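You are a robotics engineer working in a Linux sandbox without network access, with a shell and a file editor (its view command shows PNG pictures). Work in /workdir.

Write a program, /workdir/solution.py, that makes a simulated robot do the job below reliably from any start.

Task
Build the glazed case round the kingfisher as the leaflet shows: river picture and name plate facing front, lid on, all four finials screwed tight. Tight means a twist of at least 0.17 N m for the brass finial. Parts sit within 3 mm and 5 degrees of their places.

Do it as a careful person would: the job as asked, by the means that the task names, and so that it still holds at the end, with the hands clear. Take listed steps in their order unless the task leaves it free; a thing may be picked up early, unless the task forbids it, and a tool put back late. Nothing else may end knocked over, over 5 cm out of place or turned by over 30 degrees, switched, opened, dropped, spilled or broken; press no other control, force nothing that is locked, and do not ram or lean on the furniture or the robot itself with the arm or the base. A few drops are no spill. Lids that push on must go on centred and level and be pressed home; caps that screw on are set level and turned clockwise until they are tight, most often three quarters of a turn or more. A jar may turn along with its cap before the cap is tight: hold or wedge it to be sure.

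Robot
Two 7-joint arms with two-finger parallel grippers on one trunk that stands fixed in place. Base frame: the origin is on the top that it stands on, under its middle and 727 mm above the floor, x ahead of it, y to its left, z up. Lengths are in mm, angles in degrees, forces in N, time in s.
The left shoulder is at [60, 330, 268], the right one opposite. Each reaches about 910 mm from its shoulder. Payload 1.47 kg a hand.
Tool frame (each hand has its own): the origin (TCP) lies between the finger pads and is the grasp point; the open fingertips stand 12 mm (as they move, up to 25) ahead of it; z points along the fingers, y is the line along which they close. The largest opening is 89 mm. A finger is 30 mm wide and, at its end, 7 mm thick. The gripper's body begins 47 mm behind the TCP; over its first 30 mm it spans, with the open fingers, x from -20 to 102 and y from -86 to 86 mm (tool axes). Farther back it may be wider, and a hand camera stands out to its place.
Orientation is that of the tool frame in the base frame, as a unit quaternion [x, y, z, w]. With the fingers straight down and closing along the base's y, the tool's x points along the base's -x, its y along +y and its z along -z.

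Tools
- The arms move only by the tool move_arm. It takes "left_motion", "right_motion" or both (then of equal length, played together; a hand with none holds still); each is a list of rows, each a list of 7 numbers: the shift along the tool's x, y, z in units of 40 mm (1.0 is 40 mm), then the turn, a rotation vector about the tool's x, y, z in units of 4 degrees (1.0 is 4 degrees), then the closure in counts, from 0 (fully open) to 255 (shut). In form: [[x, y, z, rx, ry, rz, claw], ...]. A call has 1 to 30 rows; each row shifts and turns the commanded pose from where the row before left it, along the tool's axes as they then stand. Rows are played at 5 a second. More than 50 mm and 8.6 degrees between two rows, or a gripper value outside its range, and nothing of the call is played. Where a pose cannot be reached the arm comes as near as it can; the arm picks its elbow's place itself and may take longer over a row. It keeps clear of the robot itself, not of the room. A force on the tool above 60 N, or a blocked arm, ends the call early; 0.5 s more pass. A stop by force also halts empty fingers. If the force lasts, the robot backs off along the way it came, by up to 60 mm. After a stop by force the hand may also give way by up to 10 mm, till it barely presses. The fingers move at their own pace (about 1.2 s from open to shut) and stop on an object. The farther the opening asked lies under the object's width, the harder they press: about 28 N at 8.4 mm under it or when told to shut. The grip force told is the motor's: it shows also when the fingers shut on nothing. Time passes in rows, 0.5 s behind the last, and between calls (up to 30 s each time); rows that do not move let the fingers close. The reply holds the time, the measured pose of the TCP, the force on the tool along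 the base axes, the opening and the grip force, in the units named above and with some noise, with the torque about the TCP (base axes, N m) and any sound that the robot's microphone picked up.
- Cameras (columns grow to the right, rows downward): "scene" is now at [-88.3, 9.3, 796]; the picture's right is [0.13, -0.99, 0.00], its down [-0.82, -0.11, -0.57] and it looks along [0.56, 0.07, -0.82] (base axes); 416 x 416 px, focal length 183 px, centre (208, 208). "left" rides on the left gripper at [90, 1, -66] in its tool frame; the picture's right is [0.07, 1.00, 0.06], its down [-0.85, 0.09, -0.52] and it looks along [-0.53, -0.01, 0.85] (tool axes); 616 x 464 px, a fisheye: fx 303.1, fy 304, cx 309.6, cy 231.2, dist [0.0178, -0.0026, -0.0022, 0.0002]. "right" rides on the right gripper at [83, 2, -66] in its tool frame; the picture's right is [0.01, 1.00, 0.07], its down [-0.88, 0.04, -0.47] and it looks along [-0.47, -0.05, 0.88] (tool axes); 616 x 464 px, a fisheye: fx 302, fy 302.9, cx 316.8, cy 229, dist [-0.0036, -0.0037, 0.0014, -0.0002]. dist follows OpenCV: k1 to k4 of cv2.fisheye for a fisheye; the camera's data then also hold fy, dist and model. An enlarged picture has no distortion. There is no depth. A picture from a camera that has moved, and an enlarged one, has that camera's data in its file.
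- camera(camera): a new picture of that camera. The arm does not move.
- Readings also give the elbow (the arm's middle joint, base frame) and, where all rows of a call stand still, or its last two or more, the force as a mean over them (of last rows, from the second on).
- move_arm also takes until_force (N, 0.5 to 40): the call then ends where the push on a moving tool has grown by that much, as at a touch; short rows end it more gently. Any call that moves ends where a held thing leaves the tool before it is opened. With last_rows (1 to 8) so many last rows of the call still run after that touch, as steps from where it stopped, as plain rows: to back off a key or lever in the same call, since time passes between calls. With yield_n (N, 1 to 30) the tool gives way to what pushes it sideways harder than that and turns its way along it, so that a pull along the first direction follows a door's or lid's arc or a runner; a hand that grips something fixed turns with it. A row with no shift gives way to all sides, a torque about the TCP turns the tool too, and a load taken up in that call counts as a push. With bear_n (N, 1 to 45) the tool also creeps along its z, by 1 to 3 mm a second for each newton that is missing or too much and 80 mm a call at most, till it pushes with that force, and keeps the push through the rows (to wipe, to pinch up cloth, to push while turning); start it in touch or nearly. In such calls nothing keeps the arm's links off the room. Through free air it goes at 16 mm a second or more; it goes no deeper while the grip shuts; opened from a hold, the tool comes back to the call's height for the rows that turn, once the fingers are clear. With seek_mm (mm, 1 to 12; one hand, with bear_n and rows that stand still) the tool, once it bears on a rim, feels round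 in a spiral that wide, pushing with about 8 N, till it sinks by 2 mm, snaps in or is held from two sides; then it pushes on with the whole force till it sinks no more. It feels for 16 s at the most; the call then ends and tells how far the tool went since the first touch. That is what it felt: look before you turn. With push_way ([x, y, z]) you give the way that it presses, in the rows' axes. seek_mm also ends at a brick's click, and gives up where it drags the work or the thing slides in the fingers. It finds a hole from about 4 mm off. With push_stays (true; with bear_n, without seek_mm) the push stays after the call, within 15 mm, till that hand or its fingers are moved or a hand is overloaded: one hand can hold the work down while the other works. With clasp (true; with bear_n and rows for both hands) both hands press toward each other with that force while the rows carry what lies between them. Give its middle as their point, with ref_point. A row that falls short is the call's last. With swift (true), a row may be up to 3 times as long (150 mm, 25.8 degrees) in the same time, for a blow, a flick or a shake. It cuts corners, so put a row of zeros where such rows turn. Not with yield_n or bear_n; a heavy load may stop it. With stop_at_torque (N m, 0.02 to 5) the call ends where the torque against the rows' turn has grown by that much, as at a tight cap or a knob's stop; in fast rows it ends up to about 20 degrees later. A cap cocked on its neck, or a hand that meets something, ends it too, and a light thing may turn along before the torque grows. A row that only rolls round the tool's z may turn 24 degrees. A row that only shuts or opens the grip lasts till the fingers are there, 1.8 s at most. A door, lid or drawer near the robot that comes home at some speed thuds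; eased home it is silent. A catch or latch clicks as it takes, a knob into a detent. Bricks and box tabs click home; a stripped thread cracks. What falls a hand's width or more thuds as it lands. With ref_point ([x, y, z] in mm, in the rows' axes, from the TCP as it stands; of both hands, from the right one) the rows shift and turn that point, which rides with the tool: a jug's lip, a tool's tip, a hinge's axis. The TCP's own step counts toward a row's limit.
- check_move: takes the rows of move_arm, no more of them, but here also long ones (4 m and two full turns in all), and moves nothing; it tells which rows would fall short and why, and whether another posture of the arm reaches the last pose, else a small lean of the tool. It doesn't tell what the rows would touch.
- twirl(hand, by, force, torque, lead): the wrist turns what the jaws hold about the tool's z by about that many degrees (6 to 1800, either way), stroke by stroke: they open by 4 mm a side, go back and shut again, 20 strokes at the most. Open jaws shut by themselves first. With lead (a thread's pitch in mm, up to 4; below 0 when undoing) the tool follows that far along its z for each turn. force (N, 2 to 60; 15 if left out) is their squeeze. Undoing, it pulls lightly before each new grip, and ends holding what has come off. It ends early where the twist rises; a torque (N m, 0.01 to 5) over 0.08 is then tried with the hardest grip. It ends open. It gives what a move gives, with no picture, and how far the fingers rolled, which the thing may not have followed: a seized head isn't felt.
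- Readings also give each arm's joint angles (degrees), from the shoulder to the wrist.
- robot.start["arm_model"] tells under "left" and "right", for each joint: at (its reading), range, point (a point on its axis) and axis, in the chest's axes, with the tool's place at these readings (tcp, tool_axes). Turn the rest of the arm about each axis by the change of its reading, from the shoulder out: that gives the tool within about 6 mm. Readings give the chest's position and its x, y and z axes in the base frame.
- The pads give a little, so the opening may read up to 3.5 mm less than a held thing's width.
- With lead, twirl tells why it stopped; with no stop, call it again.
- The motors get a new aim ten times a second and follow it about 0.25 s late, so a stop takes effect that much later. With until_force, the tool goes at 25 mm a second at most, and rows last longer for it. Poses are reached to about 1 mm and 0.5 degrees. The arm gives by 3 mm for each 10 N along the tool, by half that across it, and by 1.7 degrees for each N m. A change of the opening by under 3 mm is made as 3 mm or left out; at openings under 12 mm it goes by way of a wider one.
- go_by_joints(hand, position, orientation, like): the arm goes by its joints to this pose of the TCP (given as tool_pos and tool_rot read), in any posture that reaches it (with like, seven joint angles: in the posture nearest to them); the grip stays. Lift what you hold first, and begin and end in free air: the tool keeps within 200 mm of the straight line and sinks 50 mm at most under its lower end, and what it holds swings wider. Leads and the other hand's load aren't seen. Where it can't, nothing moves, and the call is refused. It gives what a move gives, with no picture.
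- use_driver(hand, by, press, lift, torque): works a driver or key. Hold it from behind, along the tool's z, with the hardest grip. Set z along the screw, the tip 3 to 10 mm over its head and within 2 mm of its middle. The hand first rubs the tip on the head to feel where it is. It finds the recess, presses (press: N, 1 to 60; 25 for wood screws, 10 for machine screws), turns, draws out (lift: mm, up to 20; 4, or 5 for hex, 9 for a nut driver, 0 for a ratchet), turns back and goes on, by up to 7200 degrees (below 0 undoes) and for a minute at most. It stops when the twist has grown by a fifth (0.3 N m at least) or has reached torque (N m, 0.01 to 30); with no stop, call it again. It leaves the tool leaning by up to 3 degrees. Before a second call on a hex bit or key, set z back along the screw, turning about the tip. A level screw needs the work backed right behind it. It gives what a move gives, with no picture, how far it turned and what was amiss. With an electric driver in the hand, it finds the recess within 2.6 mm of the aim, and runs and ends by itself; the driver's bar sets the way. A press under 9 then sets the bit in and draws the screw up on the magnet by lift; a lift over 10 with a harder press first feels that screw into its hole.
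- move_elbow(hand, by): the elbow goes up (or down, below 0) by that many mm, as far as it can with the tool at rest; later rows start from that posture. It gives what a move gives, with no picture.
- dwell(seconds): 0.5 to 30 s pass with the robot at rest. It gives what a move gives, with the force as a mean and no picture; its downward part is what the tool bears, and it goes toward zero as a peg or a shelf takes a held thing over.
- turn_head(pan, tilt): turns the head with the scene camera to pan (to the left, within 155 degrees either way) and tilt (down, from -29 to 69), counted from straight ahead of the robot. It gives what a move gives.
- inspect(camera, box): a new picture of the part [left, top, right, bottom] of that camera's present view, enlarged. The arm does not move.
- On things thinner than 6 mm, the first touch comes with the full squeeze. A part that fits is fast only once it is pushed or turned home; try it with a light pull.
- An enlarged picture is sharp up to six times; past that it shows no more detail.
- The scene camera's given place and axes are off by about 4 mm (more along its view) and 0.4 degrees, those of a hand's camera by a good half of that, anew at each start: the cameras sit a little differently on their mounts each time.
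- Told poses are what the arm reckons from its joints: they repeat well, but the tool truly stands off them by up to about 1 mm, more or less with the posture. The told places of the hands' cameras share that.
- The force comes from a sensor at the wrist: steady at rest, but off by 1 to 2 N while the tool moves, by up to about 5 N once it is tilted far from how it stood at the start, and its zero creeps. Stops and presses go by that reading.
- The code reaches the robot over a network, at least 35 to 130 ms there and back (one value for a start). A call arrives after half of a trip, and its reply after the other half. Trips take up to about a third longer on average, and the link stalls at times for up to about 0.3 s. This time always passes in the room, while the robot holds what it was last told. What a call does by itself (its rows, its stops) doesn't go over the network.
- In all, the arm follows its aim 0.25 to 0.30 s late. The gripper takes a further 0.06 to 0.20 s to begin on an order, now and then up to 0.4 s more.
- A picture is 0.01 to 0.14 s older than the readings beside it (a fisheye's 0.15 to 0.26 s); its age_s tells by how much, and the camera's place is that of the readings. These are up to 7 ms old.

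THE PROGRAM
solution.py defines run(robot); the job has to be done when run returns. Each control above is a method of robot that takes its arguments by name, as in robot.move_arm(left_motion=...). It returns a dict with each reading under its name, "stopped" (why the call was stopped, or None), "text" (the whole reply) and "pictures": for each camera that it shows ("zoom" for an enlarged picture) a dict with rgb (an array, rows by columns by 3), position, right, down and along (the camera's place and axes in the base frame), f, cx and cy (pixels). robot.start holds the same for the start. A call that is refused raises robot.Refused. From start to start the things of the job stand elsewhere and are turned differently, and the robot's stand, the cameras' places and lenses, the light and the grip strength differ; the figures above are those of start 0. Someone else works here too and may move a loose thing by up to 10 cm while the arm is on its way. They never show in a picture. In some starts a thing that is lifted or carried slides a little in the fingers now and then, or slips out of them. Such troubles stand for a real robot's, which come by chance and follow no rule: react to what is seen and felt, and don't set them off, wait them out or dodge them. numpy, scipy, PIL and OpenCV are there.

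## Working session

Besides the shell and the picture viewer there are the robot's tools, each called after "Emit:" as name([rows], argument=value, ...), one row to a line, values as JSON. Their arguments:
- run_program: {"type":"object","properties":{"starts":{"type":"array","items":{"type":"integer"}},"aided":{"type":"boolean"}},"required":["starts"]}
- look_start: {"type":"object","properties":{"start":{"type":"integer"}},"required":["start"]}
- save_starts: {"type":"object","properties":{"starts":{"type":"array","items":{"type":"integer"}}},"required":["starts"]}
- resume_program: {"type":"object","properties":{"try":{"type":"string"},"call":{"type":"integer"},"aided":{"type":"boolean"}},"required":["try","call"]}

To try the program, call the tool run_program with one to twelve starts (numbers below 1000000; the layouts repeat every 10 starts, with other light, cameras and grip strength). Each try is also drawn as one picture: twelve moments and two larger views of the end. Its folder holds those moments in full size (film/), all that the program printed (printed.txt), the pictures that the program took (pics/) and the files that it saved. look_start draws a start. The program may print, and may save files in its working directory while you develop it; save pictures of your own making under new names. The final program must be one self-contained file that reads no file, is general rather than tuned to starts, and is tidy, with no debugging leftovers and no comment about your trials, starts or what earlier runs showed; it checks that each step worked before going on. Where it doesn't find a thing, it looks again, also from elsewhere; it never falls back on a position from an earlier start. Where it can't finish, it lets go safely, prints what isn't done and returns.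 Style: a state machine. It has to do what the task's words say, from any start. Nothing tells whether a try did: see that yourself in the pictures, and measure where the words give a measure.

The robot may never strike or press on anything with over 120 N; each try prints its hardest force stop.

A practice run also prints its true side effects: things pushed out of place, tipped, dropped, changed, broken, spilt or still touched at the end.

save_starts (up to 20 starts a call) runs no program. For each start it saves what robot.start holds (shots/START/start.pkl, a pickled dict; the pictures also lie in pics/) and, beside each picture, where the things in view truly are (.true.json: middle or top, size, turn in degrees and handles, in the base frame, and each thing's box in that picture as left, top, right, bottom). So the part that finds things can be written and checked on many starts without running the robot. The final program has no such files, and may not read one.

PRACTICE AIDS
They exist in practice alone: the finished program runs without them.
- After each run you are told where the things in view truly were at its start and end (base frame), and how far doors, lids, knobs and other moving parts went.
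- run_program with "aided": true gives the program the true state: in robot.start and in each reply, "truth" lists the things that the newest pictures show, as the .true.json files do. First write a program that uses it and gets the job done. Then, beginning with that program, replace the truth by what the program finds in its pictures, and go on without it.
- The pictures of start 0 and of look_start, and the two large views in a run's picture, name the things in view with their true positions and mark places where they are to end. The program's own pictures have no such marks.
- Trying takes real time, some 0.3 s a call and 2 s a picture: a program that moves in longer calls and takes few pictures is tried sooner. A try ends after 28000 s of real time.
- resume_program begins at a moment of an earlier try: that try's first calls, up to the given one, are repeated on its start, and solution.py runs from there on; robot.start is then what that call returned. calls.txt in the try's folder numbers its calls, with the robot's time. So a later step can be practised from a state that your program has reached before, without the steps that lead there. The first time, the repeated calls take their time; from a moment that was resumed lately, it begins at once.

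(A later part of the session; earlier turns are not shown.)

```bash
cd /workdir && cat src/g_job.py
```

```text
# ---------------------------------------------------------------------------------- the job

class Job:
    """A state machine: each state is a method that does one step, checks it and returns the next state."""

    SETBACKS = 5        # allowed for each part
    SURVEYS = 30        # allowed in all
    STROKES = 36        # allowed on one finial
    PROBES = [(0, 0), (-1.1, 0), (1.1, 0), (0, -1.2), (0, 1.2), (-2.3, 0), (2.3, 0),       # along the tool's x and y
              (-1.3, -2), (1.3, 2), (-1.3, 2), (1.3, -2), (-3.8, 0), (3.8, 0)]

    def __init__(self, robot):
        self.readings = dict(robot.start)
        self.arms = [Arm(robot, side, self.readings) for side in ("left", "right")]
        self.arms[1].other, self.arms[0].other = self.arms
        self.bench = self.plan = None
        self.guesses = self.guess_plinth()
        self.surveys = 0
        self.setbacks = collections.Counter()
        self.trouble = None
        self.blocked = []

    def run(self):
        state = self.wake
        while state:
            try:
                state = state()
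            except (Setback, ValueError, cv2.error) as setback:
                print(f"{state.__name__}: {setback}")
                built = sum(part.seat is not None for part in self.bench.parts) if self.bench else -1
                self.setbacks[built] += 1
                self.trouble = setback
                state = self.recover if self.setbacks[built] <= self.SETBACKS else self.give_up

    # ------------------------------------------------------------------------------ states

    def wake(self):
        """Get both hands up and out of the way."""
        for arm in self.arms:
            arm.rise(TRANSIT + 30)
            arm.park()
        return self.survey if self.bench else self.find_plinth

    def find_plinth(self):
        """Look at the plinth from all sides, which tells its place and size and each camera's errors."""
        rough, results = next(self.guesses, None), []
        if rough is None:
            return self.give_up
        scale = USUAL_SCALE
        for arm in self.arms:
            shape = plinth_shape(scale)
            poses = [tool for count, distance in ((3, 265), (4, 420))
                     for tool in arm.orbit(apply(rough, 70 * UP), count, (0, 22, 42), distance, 230)]
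            views = arm.tour(poses, apply(rough, shape.corners))
            result = measure_plinth(views, rough, scale)
            if result is None:
                raise Setback("the plinth is not where the scene camera saw it")
            arm.correction, rough, scale = arm.correction @ result[0], *result[1:]
            beside = np.array(list(itertools.product((-145, -130, 130, 145), range(-60, 100, 10), [0])))
            felt = [view.tints(apply(rough, beside * scale), [(shape, rough)]) for view in views]
            arm.grey = arm.grey + np.median(np.vstack(felt), axis=0)
            results.append((rough[:3, 3], rough[:3, 0], scale))
        position, axis, scale = (np.mean(values, axis=0) for values in zip(*results))
        for arm, result in zip(self.arms, results):
            arm.bias = position - result[0]
            arm.aim = shifted(arm.aim, arm.bias)
        self.bench = Bench(pose(position, heading_of(axis)), scale)
        return self.survey

    def survey(self):
        """Find all loose parts: at first as laid out, later from new places and also fallen or on the case."""
        bench, reliefs = self.bench, {}
        if self.surveys == self.SURVEYS:
            return self.give_up
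        earlier, self.surveys = self.surveys, self.surveys + 1
        for arm, tray in zip(self.arms, bench.trays[::2]):
            reliefs[self.look_over(tray, arm)] = (0, LOW_DECK) if earlier else ()
        if earlier:
            relief = self.look_over(bench.trays[1], self.arms[earlier % 2])
            bench.follow_case(relief.views)
            reliefs[relief] = 0, bench.deck
        if all(shape is not LEAFLET for shape, _ in bench.stands):
            bench.find_leaflet(next(iter(reliefs)).views)
        bench.review(reliefs)
        bench.discover(reliefs)
        return self.search if isinstance(self.trouble, Lost) else self.choose

    def search(self):
        """Look for parts that have rolled off the tray, behind it and at its ends."""
        bench, arm = self.bench, self.arms[self.surveys % 2]
        for x, y in OUTSKIRTS:
            if not bench.complete:
                with contextlib.suppress(Blocked):
                    bench.discover({self.look_over(bench.case @ pose((x, y, 0)), arm): (MAT,)})
        return self.choose

    def choose(self):
        """Plan the leaflet's next step."""
        bench = self.bench
        for kind in bench.kinds:
            for seat in bench.free_seats(kind):
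                if not bench.loose(kind):
                    raise Lost(f"no {kind.name} is to be seen")
                self.plan = Planner(bench, self.arms, kind, seat, self.blocked).plan()
                self.plan.part.place = self.plan.home
                return self.approach
        return self.finish

    def approach(self):
        """Bring the open hand over the part, and see on the way that the part is still there."""
        plan, bench = self.plan, self.bench
        arm, part, kind = plan.arm, plan.part, plan.part.kind
        arm.other.park()
        arm.grip(plan.opening)
        arm.swing(arm.raised(self.poised_tool(), bench.floor + TRANSIT))
        for near in (False, True):
            view = arm.look(apply(part.place, kind.shape.corners), 15)
            part.place, support = bench.examine([view], kind, part.place, part, 0.4)
            if support < FOUND or near and np.isnan(support):
                raise Setback(f"the {kind.name} is not where it was")
            tool = self.poised_tool()
            if arm.glide(arm.raised(tool, tool[2, 3]), touch=10 if tilt_of(part.place) > UPRIGHT else None):
                raise Blocked(f"the hand met something over the {kind.name}")
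        plan.home = part.place
        return self.pick

    def pick(self):
        """Lower the hand by touch and shut it. Round a lying part the fingertips may come down on the tray."""
        plan = self.plan
        arm, part, kind = plan.arm, plan.part, plan.part.kind
        tool = part.place @ plan.grasp @ plan.canted
        if arm.glide(tool, touch=6):
            if not plan.rescue or arm.tool[2, 3] > tool[2, 3] + 10:
                raise Setback(f"the hand met something on its way to the {kind.name}")
            arm.glide(at_height(arm.aim, arm.tool[2, 3] + fingertip(plan.width) - fingertip(plan.opening) + 0.7))
        arm.trim(tool)
        self.clutch(plan)
        on_rod = kind.thread and not plan.rescue and length((part.place - self.bench.case @ plan.seat)[:2, 3]) < 3
        return self.screw if on_rod else self.lift

    def lift(self):
        """Ease the part out of its holder, and carry it low toward the case if all that is on the tray is known.

        A pane that the fingers cannot span goes straight up instead, since it is lost once it lies flat.
        """
        plan, bench = self.plan, self.bench
        arm, kind = plan.arm, plan.part.kind
        arm.glide(shifted(arm.aim, 25 * (plan.home[:3, 2] if tilt_of(plan.home) < UPRIGHT else UP)), speed=40)
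        too_wide = kind.sheet and 2 * kind.shape.high[0] > WIDEST
        if bench.complete and not (plan.rescue or too_wide):
            with contextlib.suppress(Blocked):
                for tool in low_way(bench, plan):
                    arm.glide(tool)
        return self.onward()

    def lay_aside(self):
        """Lay a part that was hemmed in where the hands have room round it."""
        self.put_down(self.plan.aside)
        self.bench.parts.remove(self.plan.part)
        self.plan = None
        return self.wake

    def present(self):
        """Show the front of a flat part that was picked up lying to the other hand, to see which way up it is."""
        plan, bench = self.plan, self.bench
        arm, part, kind = plan.arm, plan.part, plan.part.kind
        looks = [pose(kind.shape.middle, 0, spin, -90) @ pose(pitch=slant) @ pose((-30, 0, -170))
                 for spin in range(0, 360, 90) for slant in (0, 40)]
        shows = [(cost, place, look) for look in looks for cost, place in meetings(bench, arm, plan.grasp, look)]
        for _, place, look in cheapest(shows, 3):
            with contextlib.suppress(Blocked):
                self.hold_up(place)
                arm.other.swing(place @ look)
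                break
        self.feel_part()
        views = [owner.look(apply(part.place, kind.shape.corners), 25) for owner in self.arms]
        self.gauge(views, 1.5)
        turn = inverse(part.place) @ right_way(views, kind, part.place, ())[0]
        plan.home, plan.grasp = plan.home @ turn, inverse(turn) @ plan.grasp
        planner = Planner(bench, self.arms, kind, plan.relay.seat, self.blocked)
        for _, self.plan in cheapest(planner.relays([(0, plan)]), 1):
            return self.hand_over
        raise Blocked(f"the other hand cannot take the {kind.name} over")

    def hand_over(self):
        """Pass a part that was picked up lying to the other hand, which takes it the right way up."""
        giver, taker, part = self.plan, self.plan.relay, self.plan.part
        corners = part.kind.shape.corners
        self.hold_up(taker.home)
        taker.arm.grip(taker.opening)
        taker.arm.swing(taker.home @ taker.grasp @ pose(-STAND_OFF * UP))
        for distance, doubt in ((50, 1.0), (35, 0.4)):
            self.feel_part()
            self.gauge([arm.look(apply(part.place, corners), 12) for arm in self.arms], doubt)
            taker.arm.glide(part.place @ taker.grasp @ pose(-distance * UP), touch=6)
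        if taker.arm.glide(part.place @ taker.grasp, touch=6):
            raise Setback(f"the second hand met something on its way to the {part.kind.name}")
        self.clutch(taker)
        giver.arm.grip(giver.opening)
        upright = pose((*giver.home[:2, 3], self.bench.floor - corners[:, 2].min()),
                       heading_of((self.bench.case @ taker.seat)[:, 0]))
        self.plan = replace(taker, home=upright)
        giver.arm.glide(giver.arm.aim @ pose(-STAND_OFF * UP))
        giver.arm.park()
        return self.carry

    def carry(self):
        """Take the part over its seat, and bring the other hand's camera beside it."""
        plan, bench = self.plan, self.bench
        arm, part = plan.arm, plan.part
        self.bring_over(bench.case @ plan.seat)
        watch = plan_watch(arm.other, part, at_height(part.place, bench.floor + 225)[:3, 3], self.seated_tool(0))
        if watch is not None:
            with contextlib.suppress(Blocked):
                arm.other.swing(watch)
        return self.align

    def align(self):
        """Measure how the part sits in the hand, and hold it right over its seat."""
        plan, kind = self.plan, self.plan.part.kind
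        self.feel_part()
        self.gauge(self.look_on(), 1.0)
        if clearance(self.seated_tool(0), plan.width, self.bench.obstacles(but=plan.part)) < 0:
            raise Blocked(f"the {kind.name} sits so askew that the hand has no room at its seat")
        plan.arm.glide(self.seated_tool(kind.entry + 22))
        self.feel_part()
        self.gauge(self.look_on(again=True), 0.4)
        if plan.arm.glide(self.seated_tool(kind.entry + 4), touch=6):
            raise Setback(f"the {kind.name} met something over its seat")
        return self.insert

    def insert(self):
        """Lower the part by touch; where it meets a rim, try again a little to the side."""
        arm, kind = self.plan.arm, self.plan.part.kind
        for probe in self.PROBES:
            side = arm.aim[:3, :2] @ probe * (1, 1, 0)
            above = shifted(self.seated_tool(kind.entry + 4), side)
            arm.glide(above)
            arm.trim(above)
            inside = max(kind.entry - 14, kind.thread - 3)
            arm.glide(at_height(arm.aim, self.seated_tool(inside)[2, 3]), speed=12, touch=4)
            if self.height() < kind.entry - min(0.45 * (kind.entry - kind.thread), 7):
                return self.screw if kind.thread else self.press
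            arm.rise(above[2, 3])
        raise Setback(f"the {kind.name} does not find its way in")

    def press(self):
        """Push the part home; if the hand stops short, see whether the part has slid ahead of it."""
        arm, kind = self.plan.arm, self.plan.part.kind
        for force in (6, 14):
            if self.height() > 0.8:
                arm.glide(at_height(arm.aim, self.seated_tool(-3)[2, 3]), touch=force)
            if self.height() < 1.5:
                return self.release
            self.feel_part()
            self.gauge(self.look_on(), 1.0)
        if self.height() > 2:
            raise Setback(f"the {kind.name} sticks {self.height():.0f} mm over its seat")
        return self.release

    def screw(self):
        """Turn the finial till it is tight; if it jams while it is still high, turn it back and begin anew."""
        plan, arm = self.plan, self.plan.arm
        grasp, plan.width = plan.part.kind.grasps[0]
        upright = pose(yaw=heading_of(plan.grasp[:, 1]) + 90) @ grasp
        if length(turn_between(plan.grasp, upright)) > 1.5 or length((plan.grasp - upright)[:3, 3]) > 1.5:
            height, plan.grasp = self.height(), upright
            arm.grip(plan.opening)
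            arm.glide(self.seated_tool(height), speed=30)
            arm.trim(self.seated_tool(height))
        for _ in range(self.STROKES):
            if arm.twirl(1, plan.opening):
                if self.height() > 2:
                    plan.part.place = arm.tool @ inverse(plan.grasp)
                    self.gauge(self.look_on(), 1.0)
                if self.height() < 2:
                    return self.release
                for _ in range(3):
                    arm.twirl(-1, plan.opening)
            elif arm.width < plan.width - 4:
                raise Setback("the finial has come off its rod")
        raise Setback("the finial does not get tight")

    def release(self):
        """Let go and draw the hand straight up."""
        plan = self.plan
        plan.arm.grip(plan.opening)
        plan.part.place = self.bench.case @ plan.seat
        plan.arm.glide(shifted(plan.arm.aim, 20 * UP), speed=50)
        plan.arm.rise(self.bench.floor + TRANSIT)
        return self.verify

    def verify(self):
        """See that the part sits where it belongs."""
        plan, bench = self.plan, self.bench
        part, kind = plan.part, plan.part.kind
        views = self.look_on()
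        near, far = (refine(views, kind.shape, bench.case @ plan.seat, np.multiply(reach / 10, (3, 3, 6, 2, 2, 4)),
                            reach, bench.solids(part), kind.slack) for reach in (1.9, 5))
        part.place, support = far if far[1] > near[1] + 0.08 else near
        if support < 0.8 * FOUND or not bench.sits(part, plan.seat):
            raise Setback(f"the {kind.name} does not sit in its place")
        part.seat = plan.seat
        return self.choose

    def finish(self):
        for arm in self.arms:
            arm.park()
        print("The case is built and all four finials are tight.")

    def recover(self):
        """Back off; go on with the part if it is still in the hand, else look for it anew."""
        plan = self.plan
        if plan is None:
            return self.wake
        arm = plan.arm
        self.part_hands()
        if arm.aim[2, 3] < self.bench.floor + TRANSIT - 20:
            arm.glide(shifted(arm.aim, 20 * UP), speed=40)
        if isinstance(self.trouble, Blocked):
            at_seat = arm.holding and not plan.rescue
            self.blocked.append((arm, self.seated_tool(0) if at_seat else plan.home @ plan.grasp @ plan.canted))
            if arm.holding:
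                self.put_down(plan.home)
        if arm.holding:
            return self.onward()
        if plan.part.seat is None:
            self.bench.parts.remove(plan.part)
        self.plan = None
        return self.wake

    def give_up(self):
        """Put back what a hand holds, get clear and tell what is left to do."""
        with contextlib.suppress(Setback):
            if self.plan:
                self.part_hands()
                if self.plan.arm.holding:
                    self.put_down(self.plan.home)
        with contextlib.suppress(Setback):
            self.wake()
        kinds = self.bench.kinds if self.bench else ()
        left = [f"{kind.name} x {len(self.bench.free_seats(kind))}" for kind in kinds if self.bench.free_seats(kind)]
        print("Not done:", ", ".join(left) or "the plinth was not found")

    # ------------------------------------------------------------------------------ helpers

    def guess_plinth(self):
        """Poses where the scene camera sees something like the plinth, turning the head when they run out."""
        arm = self.arms[0]
        for pan in (0, 35, -35):
            arm.call("turn_head", pan=pan, tilt=55)
            arm.call("inspect", camera="scene", box=[133, 133, 283, 283])
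            picture = self.readings["pictures"]["zoom"]
            view = View(picture, camera_pose(picture))
            middle = view.eye - view.camera[:3, 2] * view.eye[2] / view.camera[2, 2]
            yield from Relief([view], pose(middle), 350, 3).search(plinth_shape(USUAL_SCALE), pose(), 360, 2)

    def look_over(self, spot, first):
        """The relief round a spot, from fine pictures by that arm, and by the other if it gets too few."""
        slant, distance = ((14, 440), (22, 370), (27, 400))[self.surveys % 3]
        views = []
        for arm in (first, first.other):
            if len(views) < 4:
                poses = arm.orbit(apply(spot, 40 * UP), 4, [slant], distance, self.bench.floor + TRANSIT)
                views += arm.tour(poses, apply(spot, box(170, 170, 0, 90)), fine=True)
        if len(views) < 2:
            raise Blocked("the hands cannot look at the table")
        return Relief(views, spot, 220)

    def onward(self):
        """The state that takes the part in hand further."""
        if self.plan.relay:
            return self.present if self.plan.part.kind.flat else self.hand_over
        return self.lay_aside if self.plan.rescue else self.carry

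    def poised_tool(self):
        """The tool pose a little over the part from which the hand goes straight in for it."""
        plan, part = self.plan, self.plan.part
        tool = part.place @ plan.grasp @ plan.canted
        rise = apply(part.place, part.kind.shape.corners)[:, 2].max() + 40 - tool[2, 3]
        return shifted(tool, way_out(tool) * rise / way_out(tool)[2])

    def seated_tool(self, height):
        """The tool pose that holds the part so high over its seat."""
        return shifted(self.bench.case @ self.plan.seat @ self.plan.grasp, height * UP)

    def height(self):
        """How high over its seat the part in hand is."""
        return self.plan.arm.tool[2, 3] - self.seated_tool(0)[2, 3]

    def look_on(self, again=False):
        """Views of the part and the case from both hands, made to agree on the case. A first look finds that anew."""
        bench, arm, part = self.bench, self.plan.arm, self.plan.part
        corners = apply(part.place, part.kind.shape.corners)
        scene = np.r_[corners, apply(bench.case, bench.plinth.corners)]
        views = [arm.look(scene), arm.other.look(scene), arm.other.look(corners, 20)]
        if again:
            bench.reconcile(views)
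        else:
            bench.follow_case(views)
        return views

    def clutch(self, plan):
        """Shut the fingers, and check by their opening that they have the part."""
        arm = plan.arm
        arm.grip(0)
        if not plan.width - 4 < arm.width < (plan.opening - 2 if plan.cant else plan.width + 3) or not arm.holding:
            arm.grip(plan.opening)
            raise Setback(f"the fingers missed the {plan.part.kind.name}")
        if plan.relay:
            plan.grasp = inverse(plan.part.place) @ arm.tool @ inverse(plan.canted)

    def feel_part(self):
        """Check that the part is still in the hand, and reckon where it is."""
        plan = self.plan
        if not plan.arm.holding:
            raise Setback(f"the {plan.part.kind.name} slipped out of the fingers")
        plan.part.place = plan.arm.tool @ inverse(plan.grasp)

    def gauge(self, views, doubt):
        """Measure where the part sits in the hand; it may have slid down, or tipped about the line between the pads."""
        plan, part, kind = self.plan, self.plan.part, self.plan.part.kind
        pads, screens = plan.arm.tool @ pose(15 * UP), self.bench.solids(part)

        def fit(slide, tip, size):
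            spread = np.array([4 * size, 0.8, 4 * size, *kind.wobble]) * (1, 1, 1, 1, size, 1)
            guess = shifted(pads, -slide * UP) @ pose(pitch=tip) @ inverse(pads) @ part.place
            place, support = refine(views, kind.shape, guess, spread, 10 * size, screens, kind.slack, pads)
            return 0.02 * (slide > 0) + 0.1 * (tip != 0) - np.nan_to_num(support), place

        fits = [fit(0, 0, doubt)] + [fit(slide, 0, 0.7) for slide in range(6, 31, 6)]
        if all(-cost < SURE for cost, _ in fits):
            fits += [fit(slide, tip, 0.9) for slide in (0, 7) for tip in range(-54, 55, 9) if tip]
        cost, place = cheapest(fits)[0]
        if -cost < FOUND:
            raise Setback(f"the {kind.name} cannot be made out in the hand")
        part.place, plan.grasp = place, inverse(place) @ plan.arm.tool

    def part_hands(self):
        """If the hands are close together, draw back the one that does not carry the part."""
        arm = self.plan.arm.other
        if length((arm.aim - arm.other.aim)[:3, 3]) < STAND_OFF + 40:
            arm.grip(opening_for(arm.width))
            arm.glide(arm.aim @ pose(-STAND_OFF * UP))

    def hold_up(self, place):
        """Lift the part in hand and bring it into that pose in free air."""
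        plan = self.plan
        plan.arm.other.park()
        plan.arm.rise(self.bench.floor + TRANSIT + 50)
        plan.arm.swing(place @ plan.grasp, apply(inverse(plan.grasp), plan.part.kind.shape.corners))

    def bring_over(self, place):
        """Lift the part in hand and carry it over that place."""
        plan = self.plan
        arm, part = plan.arm, plan.part
        target = lifted(self.bench, arm, part.kind, place, plan.grasp)
        arm.rise(target[2, 3])
        arm.swing(target, apply(inverse(plan.grasp), part.kind.shape.corners))
        part.place = arm.tool @ inverse(plan.grasp)

    def put_down(self, place):
        """Set the part in hand down at that place, by touch, and let go."""
        plan, arm = self.plan, self.plan.arm
        arm.other.park()
        self.bring_over(place)
        arm.glide(shifted(place @ plan.grasp, 60 * UP))
        arm.glide(shifted(place @ plan.grasp, -2 * UP), touch=4)
        arm.grip(plan.opening)


def run(robot):
    Job(robot).run()
```

```bash
cd /workdir && cut -c1-260 runs/044_start149/log.txt | sed -n 1,150p
```

```text
!! PRESS 37 N call 1 left move_elbow  [ -24.6   58.8   86.4   89.8  -58.8   86.5 -175.5] [ 75.7 -35.7   1.7 143.7 -57.   60.9 -88.2]
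!! None [ -24.6   58.8   86.4   89.8  -58.8   86.5 -175.5] [559.8  39.6 193.3]
RECOVER finial #1 t 1405 real 1
    #2 l move P [-78.5 -47.5 212.6] F [0.2 0.8 0.6] w 35.2   
WAKE  #2 t 1406 real 3
!! PRESS 68 N call 4 left move_elbow wake [ -20.7   62.1   99.3   79.   -64.2  102.4 -175.3] [ 75.7 -35.7   1.7 143.7 -57.   60.9 -88.2]
    #4 l move P [-78.5 -48.3 278.9] F [0.3 0.8 0.5] w 35.2   
!! wake: stopped in row 4 (left hand): the arm was blocked (upper arm on something outside); the commanded pose is now the measured one
RECOVER  #4 t 1408 real 5
WAKE  #4 t 1408 real 5
    #6 l move P [-77.7 -47.5 295.5] F [0.1 0.7 0.9] w 35.2   
!! wake: stopped in row 2 (left hand): the arm was blocked (upper arm on something outside); the commanded pose is now the measured one
RECOVER  #6 t 1410 real 7
WAKE  #6 t 1410 real 7
    #8 l move P [-77.9 -47.3 307.5] F [0.3 0.7 1. ] w 35.2   
!! wake: stopped in row 1 (left hand): the arm was blocked (upper arm on something outside); the commanded pose is now the measured one
RECOVER  #8 t 1412 real 10
WAKE  #8 t 1412 real 10
    #9 l move P [-76.5 -47.9 320.1] F [0.  0.8 0.6] w 35.2   
SURVEY  #14 t 1426 real 22
   [('fin', 146, -14, 0, 0), ('fin', -79, -48, 164, 1)]
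CHOOSE  #161 t 1500 real 172
  plan right finial lean 0 room 15.2 15.2 [-79.  -48.3 163.2] 
APPROACH finial #161 t 1500 real 176
    #162 r move P [-584.9   11.6  378. ] F [0.2 0.2 0.1] w 35.8   
  fit0 finial v[12] q 0.96 [-1.  -0.7 -0.1] [ 0.2 -1.5 -0. ]
    #166 r move P [-80.6 -48.3 232.8] F [ 0.  -0.1 -0.2] w 35.8   
  fit1 finial v[13] q 0.91 [-0.2  0.3  0. ] [-0.   0.1  0. ]
    #169 r move P [-80.6 -48.4 232.7] F [0.  0.1 0.3] w 35.8   
PICK finial #169 t 1529 real 197
    #170 r move P [-80.4 -48.  190.5] F [-0.1  0.1  0.1] w 35.8  6 
    #171 r move P [-80.3 -47.9 191. ] F [-0.1 -0.1  0.1] w 35.8   
    #172 r move P [-80.1 -47.7 191. ] F [-0.5  0.7  0.3] w 24.0   
  height 0.7
SCREW finial #172 t 1534 real 203
    #173 r move P [-80.2 -47.6 190.9] F [ 0.1 -0.1  0.1] w 35.8 [36. 32.  0.  3.]  
    #174 r move P [-79.9 -47.9 190.7] F [0.  0.1 0.2] w 35.8 [ 25.  33.  15. -75.]  
    #175 r twir P [-79.7 -48.  190.5] F [ 0.1 -0.2  0.1] w 35.2 [41. 32. -6. 78.]  fingers rolled: 160.0
    #176 r move P [-79.8 -48.  190.5] F [0.1 0.  0.1] w 35.2 [41. 32. -6. 78.]  
    #177 r move P [-80.2 -47.8 190.9] F [ 0.1  0.  -0.1] w 35.2 [ 22.  33.  20. -71.]  
    #178 r twir P [-79.3 -47.7 190.2] F [0.1 0.  0.2] w 35.5 [40. 32. -6. 80.]  fingers rolled: 160.0
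    #179 r move P [-79.3 -47.7 190.3] F [ 0.2 -0.1  0.1] w 35.5 [40. 32. -6. 80.]  
    #180 r move P [-79.2 -47.8 190.2] F [-0.2  0.2 -0.1] w 35.5 [ 21.  34.  22. -71.]  
    #181 r twir P [-79.1 -47.9 189.9] F [0.  0.1 0.1] w 35.8 [ 23.  33.  18. -52.]  fingers rolled: 11.0 | stopped: the twist at the wrist rose to the torque asked for
RELEASE finial #181 t 1581 real 306
    #182 r move P [-79.1 -47.9 189.9] F [0.1 0.  0.1] w 35.8   
    #183 r move P [-79.7 -47.5 210. ] F [0.2 0.2 0.2] w 35.8   
    #184 r move P [-78.9 -47.6 290.8] F [ 0.3 -0.3  0.2] w 35.8   
VERIFY finial #184 t 1584 real 309
  fit2 plinth v[14, 15, 16] q 0.73 [-0.4  0.2 -0.2] [-0.   0.   0.1]
  fit3 plinth v[14] q 0.88 [ 0.1 -0.  -0.1] [-0. -0. -0.]
  fit4 plinth v[15, 16] q 0.72 [ 0.   0.2 -0.2] [-0.1  0.1 -0. ]
  fit5 finial v[14, 15, 16] q 0.88 [-0.3 -0.1  0.1] [-0. -0.  0.]
  fit6 finial v[14, 15, 16] q 0.85 [-0.6 -0.3 -0.6] [-0.  -0.2  0. ]
CHOOSE  #189 t 1586 real 313
  plan left finial lean 12 room 10.6 15.2 [-79.   48.3 163.2] 
APPROACH finial #189 t 1586 real 318
    #191 l move P [274.3 207.3 377.8] F [0.5 0.6 0.9] w 35.2   
  fit7 finial v[17] q 0.89 [-0.2 -0.5 -0. ] [-0. -0.  0.]
    #195 l move P [145.1 -15.6  69.2] F [0.  0.6 1. ] w 35.2   
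  fit8 finial v[18] q 0.84 [-0.2 -0.  -0.1] [ 0. -0. -0.]
    #198 l move P [145.2 -15.5  69.1] F [-0.1  0.7  0.9] w 35.2   
PICK finial #198 t 1604 real 333
    #199 l move P [145.7 -14.6  29. ] F [0.  0.8 1. ] w 35.2  6 
    #200 l move P [145.7 -14.7  29.2] F [0.1 0.8 1. ] w 35.2   
    #201 l move P [144.9 -15.9  29.5] F [-0.2  0.6  1. ] w 35.2   
    #202 l move P [145.7 -14.6  29. ] F [0.1 0.8 1. ] w 35.2   
    #203 l move P [146.  -15.5  29.3] F [0.1 0.7 1. ] w 35.2   
    #204 l move P [146.  -15.6  29.2] F [0.4 0.9 1. ] w 24.0   
LIFT finial #204 t 1610 real 341
    #205 l move P [145.6 -15.6  54. ] F [0.  0.7 0.5] w 24.0   
    #206 l move P [145.6 -15.4  95.3] F [0.1 0.4 0.5] w 24.0   
    #207 l move P [145.6 124.5  95.5] F [0.3 0.9 0.7] w 24.0   
    #208 l move P [145.5 124.3 155.8] F [0.1 0.5 0.5] w 24.0   
    #209 l move P [-30.  124.2 156.1] F [0.1 0.9 0.8] w 24.0   
CARRY finial #209 t 1618 real 352
    #210 l move P [-29.1 123.9 290.2] F [0.  0.6 0.3] w 24.0   
ALIGN finial #212 t 1624 real 360
  fit9 plinth v[19, 20, 21] q 0.81 [ 0.3 -0.2 -0.5] [-0.  -0.1 -0.2]
  fit10 plinth v[19] q 0.86 [-0.1  0.1  0.1] [-0.  -0.1  0. ]
  fit11 plinth v[20, 21] q 0.81 [-0.3  0.1 -0.4] [-0.1 -0.   0. ]
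  fit12 finial v[19, 20, 21] q 0.59 [-0.7 -0.1  0.7] [-0.1  1.8  0. ]
    #218 l move P [-79.9  47.7 224.5] F [0.1 0.3 1.1] w 24.0   
  fit13 plinth v[22] q 0.55 [-0.1  0.2  0.1] [-0.  -0.1 -0. ]
  fit14 plinth v[23, 24] q 0.83 [-0.3  0.1 -0.4] [-0.1  0.   0.1]
  fit15 finial v[22, 23, 24] q 0.55 [-0.6 -0.   0.6] [ 0.   0.1 -0. ]
    #223 l move P [-79.8  48.  206.4] F [0.2 0.7 0.5] w 24.0  6 
INSERT finial #223 t 1631 real 375
    #224 l move P [-79.8  48.  206.9] F [0.4 0.8 0.6] w 24.0   
    #225 l move P [-79.6  46.7 206.5] F [0.3 0.7 0.6] w 24.0   
    #226 l move P [-80.   47.7 206.4] F [-0.3  0.7  0.6] w 24.0   
    #227 l move P [-79.9  47.7 206.3] F [0.1 0.9 0.2] w 24.0   
    #228 l move P [-79.3  48.1 197.5] F [0.4 0.8 1.2] w 24.0  4 stopped in row 5 (left hand): touch
  height 4.8
SCREW finial #228 t 1636 real 385
    #229 l move P [-79.3  48.1 197.4] F [0.  0.8 0.8] w 35.8 [31. 16.  3.  1.]  
    #230 l move P [-78.4  48.7 194.9] F [0.2 0.9 0.8] w 35.8 [30.  5.  3.  0.]  
    #231 l move P [-78.6  48.5 195.1] F [0.2 0.7 1. ] w 35.8 [30.  5.  3.  0.]  
    #232 l move P [-80.   47.7 194.9] F [0.4 0.6 0.8] w 35.8 [33.  6.  1. 80.]  
    #233 l twir P [-79.8  48.3 194.9] F [0.6 0.9 0.7] w 35.8 [ 25.   5.   9. -79.]  fingers rolled: 160.0
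    #234 l move P [-79.8  48.3 194.9] F [0.4 0.7 0.7] w 35.8 [ 25.   5.   9. -79.]  
    #235 l move P [-80.1  48.7 194.5] F [0.3 0.7 1. ] w 35.8 [30.  5.  3. 80.]  
    #236 l twir P [-78.4  48.3 194.7] F [0.2 0.9 1.1] w 35.5 [ 23.   5.  11. -80.]  fingers rolled: 160.0
    #237 l move P [-78.4  48.3 194.7] F [0.2 0.7 1.1] w 35.5 [ 23.   5.  11. -80.]  
    #238 l move P [-78.6  48.  194.4] F [0.2 0.9 1.1] w 35.5 [28.  5.  6. 79.]  
    #239 l twir P [-79.8  48.6 193.8] F [0.3 0.7 1.2] w 35.8 [ 20.   6.  13. -80.]  fingers rolled: 160.0
    #240 l move P [-79.8  48.6 193.8] F [0.1 0.6 1.1] w 35.8 [ 20.   6.  13. -80.]  
    #241 l move P [-79.5  48.6 194. ] F [0.2 1.1 0.9] w 35.8 [26.  5.  7. 79.]  
    #242 l twir P [-79.4  48.6 193.4] F [0.  0.7 0.9] w 35.5 [ 19.   5.  15. -80.]  fingers rolled: 160.0
    #243 l move P [-79.4  48.6 193.4] F [0.  0.9 0.8] w 35.5 [ 19.   5.  15. -80.]  
    #244 l move P [-80.   49.  193.5] F [0.2 1.  1. ] w 35.8 [25.  5.  9. 80.]  
    #245 l twir P [-78.5  48.1 193.9] F [-0.1  1.1  0.7] w 35.5 [ 18.   6.  16. -80.]  fingers rolled: 160.0
    #246 l move P [-78.5  48.  193.9] F [0.2 0.8 0.6] w 35.5 [ 18.   6.  16. -80.]  
    #247 l move P [-78.3  48.2 193.6] F [0.3 0.7 0.9] w 35.5 [24.  5. 10. 79.]  
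    #248 l twir P [-79.7  48.7 193.2] F [0.1 0.8 0.7] w 35.8 [ 17.   6.  17. -80.]  fingers rolled: 160.0
    #249 l move P [-79.7  48.7 193.1] F [0.2 1.  0.8] w 35.8 [ 17.   6.  17. -80.]  
    #250 l move P [-79.9  49.1 192.6] F [0.1 0.9 0.6] w 35.8 [24.  6. 10. 80.]  
    #251 l twir P [-78.4  48.5 193.4] F [0.1 0.8 0.7] w 35.2 [ 16.   5.  18. -80.]  fingers rolled: 160.0
    #252 l move P [-78.5  48.5 193.4] F [-0.1  0.9  0.7] w 35.2 [ 16.   5.  18. -80.]  
    #253 l move P [-78.4  48.4 193.8] F [-0.2  0.9  0.8] w 35.2 [23.  5. 11. 80.]  
    #254 l twir P [-79.8  49.  193.1] F [0.1 1.2 0.7] w 35.8 [ 16.   6.  19. -80.]  fingers rolled: 160.0
    #255 l move P [-79.8  49.  193.1] F [0.2 0.7 0.7] w 35.8 [ 16.   6.  19. -80.]  
    #256 l move P [-79.9  48.8 193.6] F [0.  0.9 1.1] w 35.8 [22.  6. 12. 80.]  
    #257 l twir P [-78.4  48.8 192.6] F [0.  0.8 1. ] w 35.2 [ 15.   5.  19. -80.]  fingers rolled: 160.0
    #258 l move P [-78.4  48.8 192.6] F [-0.1  0.8  1. ] w 35.2 [ 15.   5.  19. -80.]  
    #259 l move P [-78.6  48.7 192.6] F [0.2 1.  0.8] w 35.2 [22.  5. 12. 80.]  
    #260 l twir P [-79.4  48.9 192.2] F [0.1 0.9 1.1] w 35.8 [ 15.   6.  19. -80.]  fingers rolled: 160.0
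    #261 l move P [-79.4  48.9 192.2] F [0.2 0.8 0.9] w 35.8 [ 15.   6.  19. -80.]  
    #262 l move P [-79.2  49.  192.1] F [0.3 0.7 1.2] w 35.8 [22.  5. 12. 80.]  
    #263 l twir P [-78.7  49.  191.6] F [0.2 0.9 1.4] w 35.5 [ 15.   6.  20. -80.]  fingers rolled: 160.0
    #264 l move P [-78.7  49.  191.6] F [0.  1.1 1.3] w 35.5 [ 15.   6.  20. -80.]  
    #265 l move P [-78.9  48.2 191.5] F [-0.2  0.6  0.9] w 35.5 [22.  6. 12. 79.]  
    #266 l twir P [-78.6  48.4 191.2] F [-0.1  0.9  1.1] w 36.5 [20.  6. 14. 47.]  fingers rolled: 20.0 | stopped: the twist at the wrist rose to the torque asked for
RELEASE finial #266 t 1824 real 749
    #267 l move P [-78.6  48.4 191.2] F [0.  1.  0.9] w 36.5   
    #268 l move P [-78.8  48.2 211.5] F [0.4 1.2 1. ] w 36.5   
    #269 l move P [-78.6  47.9 290. ] F [-0.1  0.8  0.7] w 36.5   
VERIFY finial #269 t 1827 real 752
  fit16 plinth v[25, 26, 27] q 0.82 [-0.6  0.4 -0.3] [-0.   0.  -0.1]
  fit17 plinth v[25] q nan [0. 0. 0.] [0. 0. 0.]
  fit18 plinth v[26, 27] q 0.81 [-0.   0.1 -0.3] [-0.1 -0.  -0. ]
  fit19 finial v[25, 26, 27] q 0.67 [0.3 0.3 0.4] [-0.   0.1 -0. ]
  fit20 finial v[25, 26, 27] q 0.67 [0.4 0.4 0.3] [-0.1  0.5 -0.3]
CHOOSE  #273 t 1828 real 755
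FINISH finial #273 t 1828 real 755
!! The case is built and all four finials are tight.
!! sim 1832 real 758 press 68 N
```

```bash
cd /workdir && cat mk.sh && rm -rf /tmp/src_044 && cp -r src /tmp/src_044 && ./mk.sh final && python dev/unused.py; awk 'length>120' solution.py; ./mk.sh dev0 && tail -5 solution.py && df -h /workdir | tail -1 && free -m
```

```text
#!/bin/bash
# mk.sh dev0 | dev1 | final
cat src/*.py > solution.py
[ "$1" = final ] || { echo "SCREW=${1#dev}" >> solution.py; cat dev/hook.py >> solution.py; }
python -c "import solution"
fn run
        H.job=Job(robot); H.job.run()
    except Exception: print(traceback.format_exc()[-900:])
    finally:
        pickle.dump(dict(views=H.views,fits=H.fits,snaps=H.snaps,truth=list(H.truth.values()),scale=H.job.bench and H.job.bench.scale,start={k:v for k,v in robot.start.items()}),open('rec.pkl','wb'))
        print('sim %.0f real %.0f'%(H.job.readings['time'],time.time()-H.t0),'press',H.job.readings.get('hardest press of base, trunk or arm so far'))
/dev/vda        252G   13G   70G  15% /
               total        used        free      shared  buff/cache   available
Mem:            3984         405        3449          13         404        3579
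Swap:              0           0           0
```

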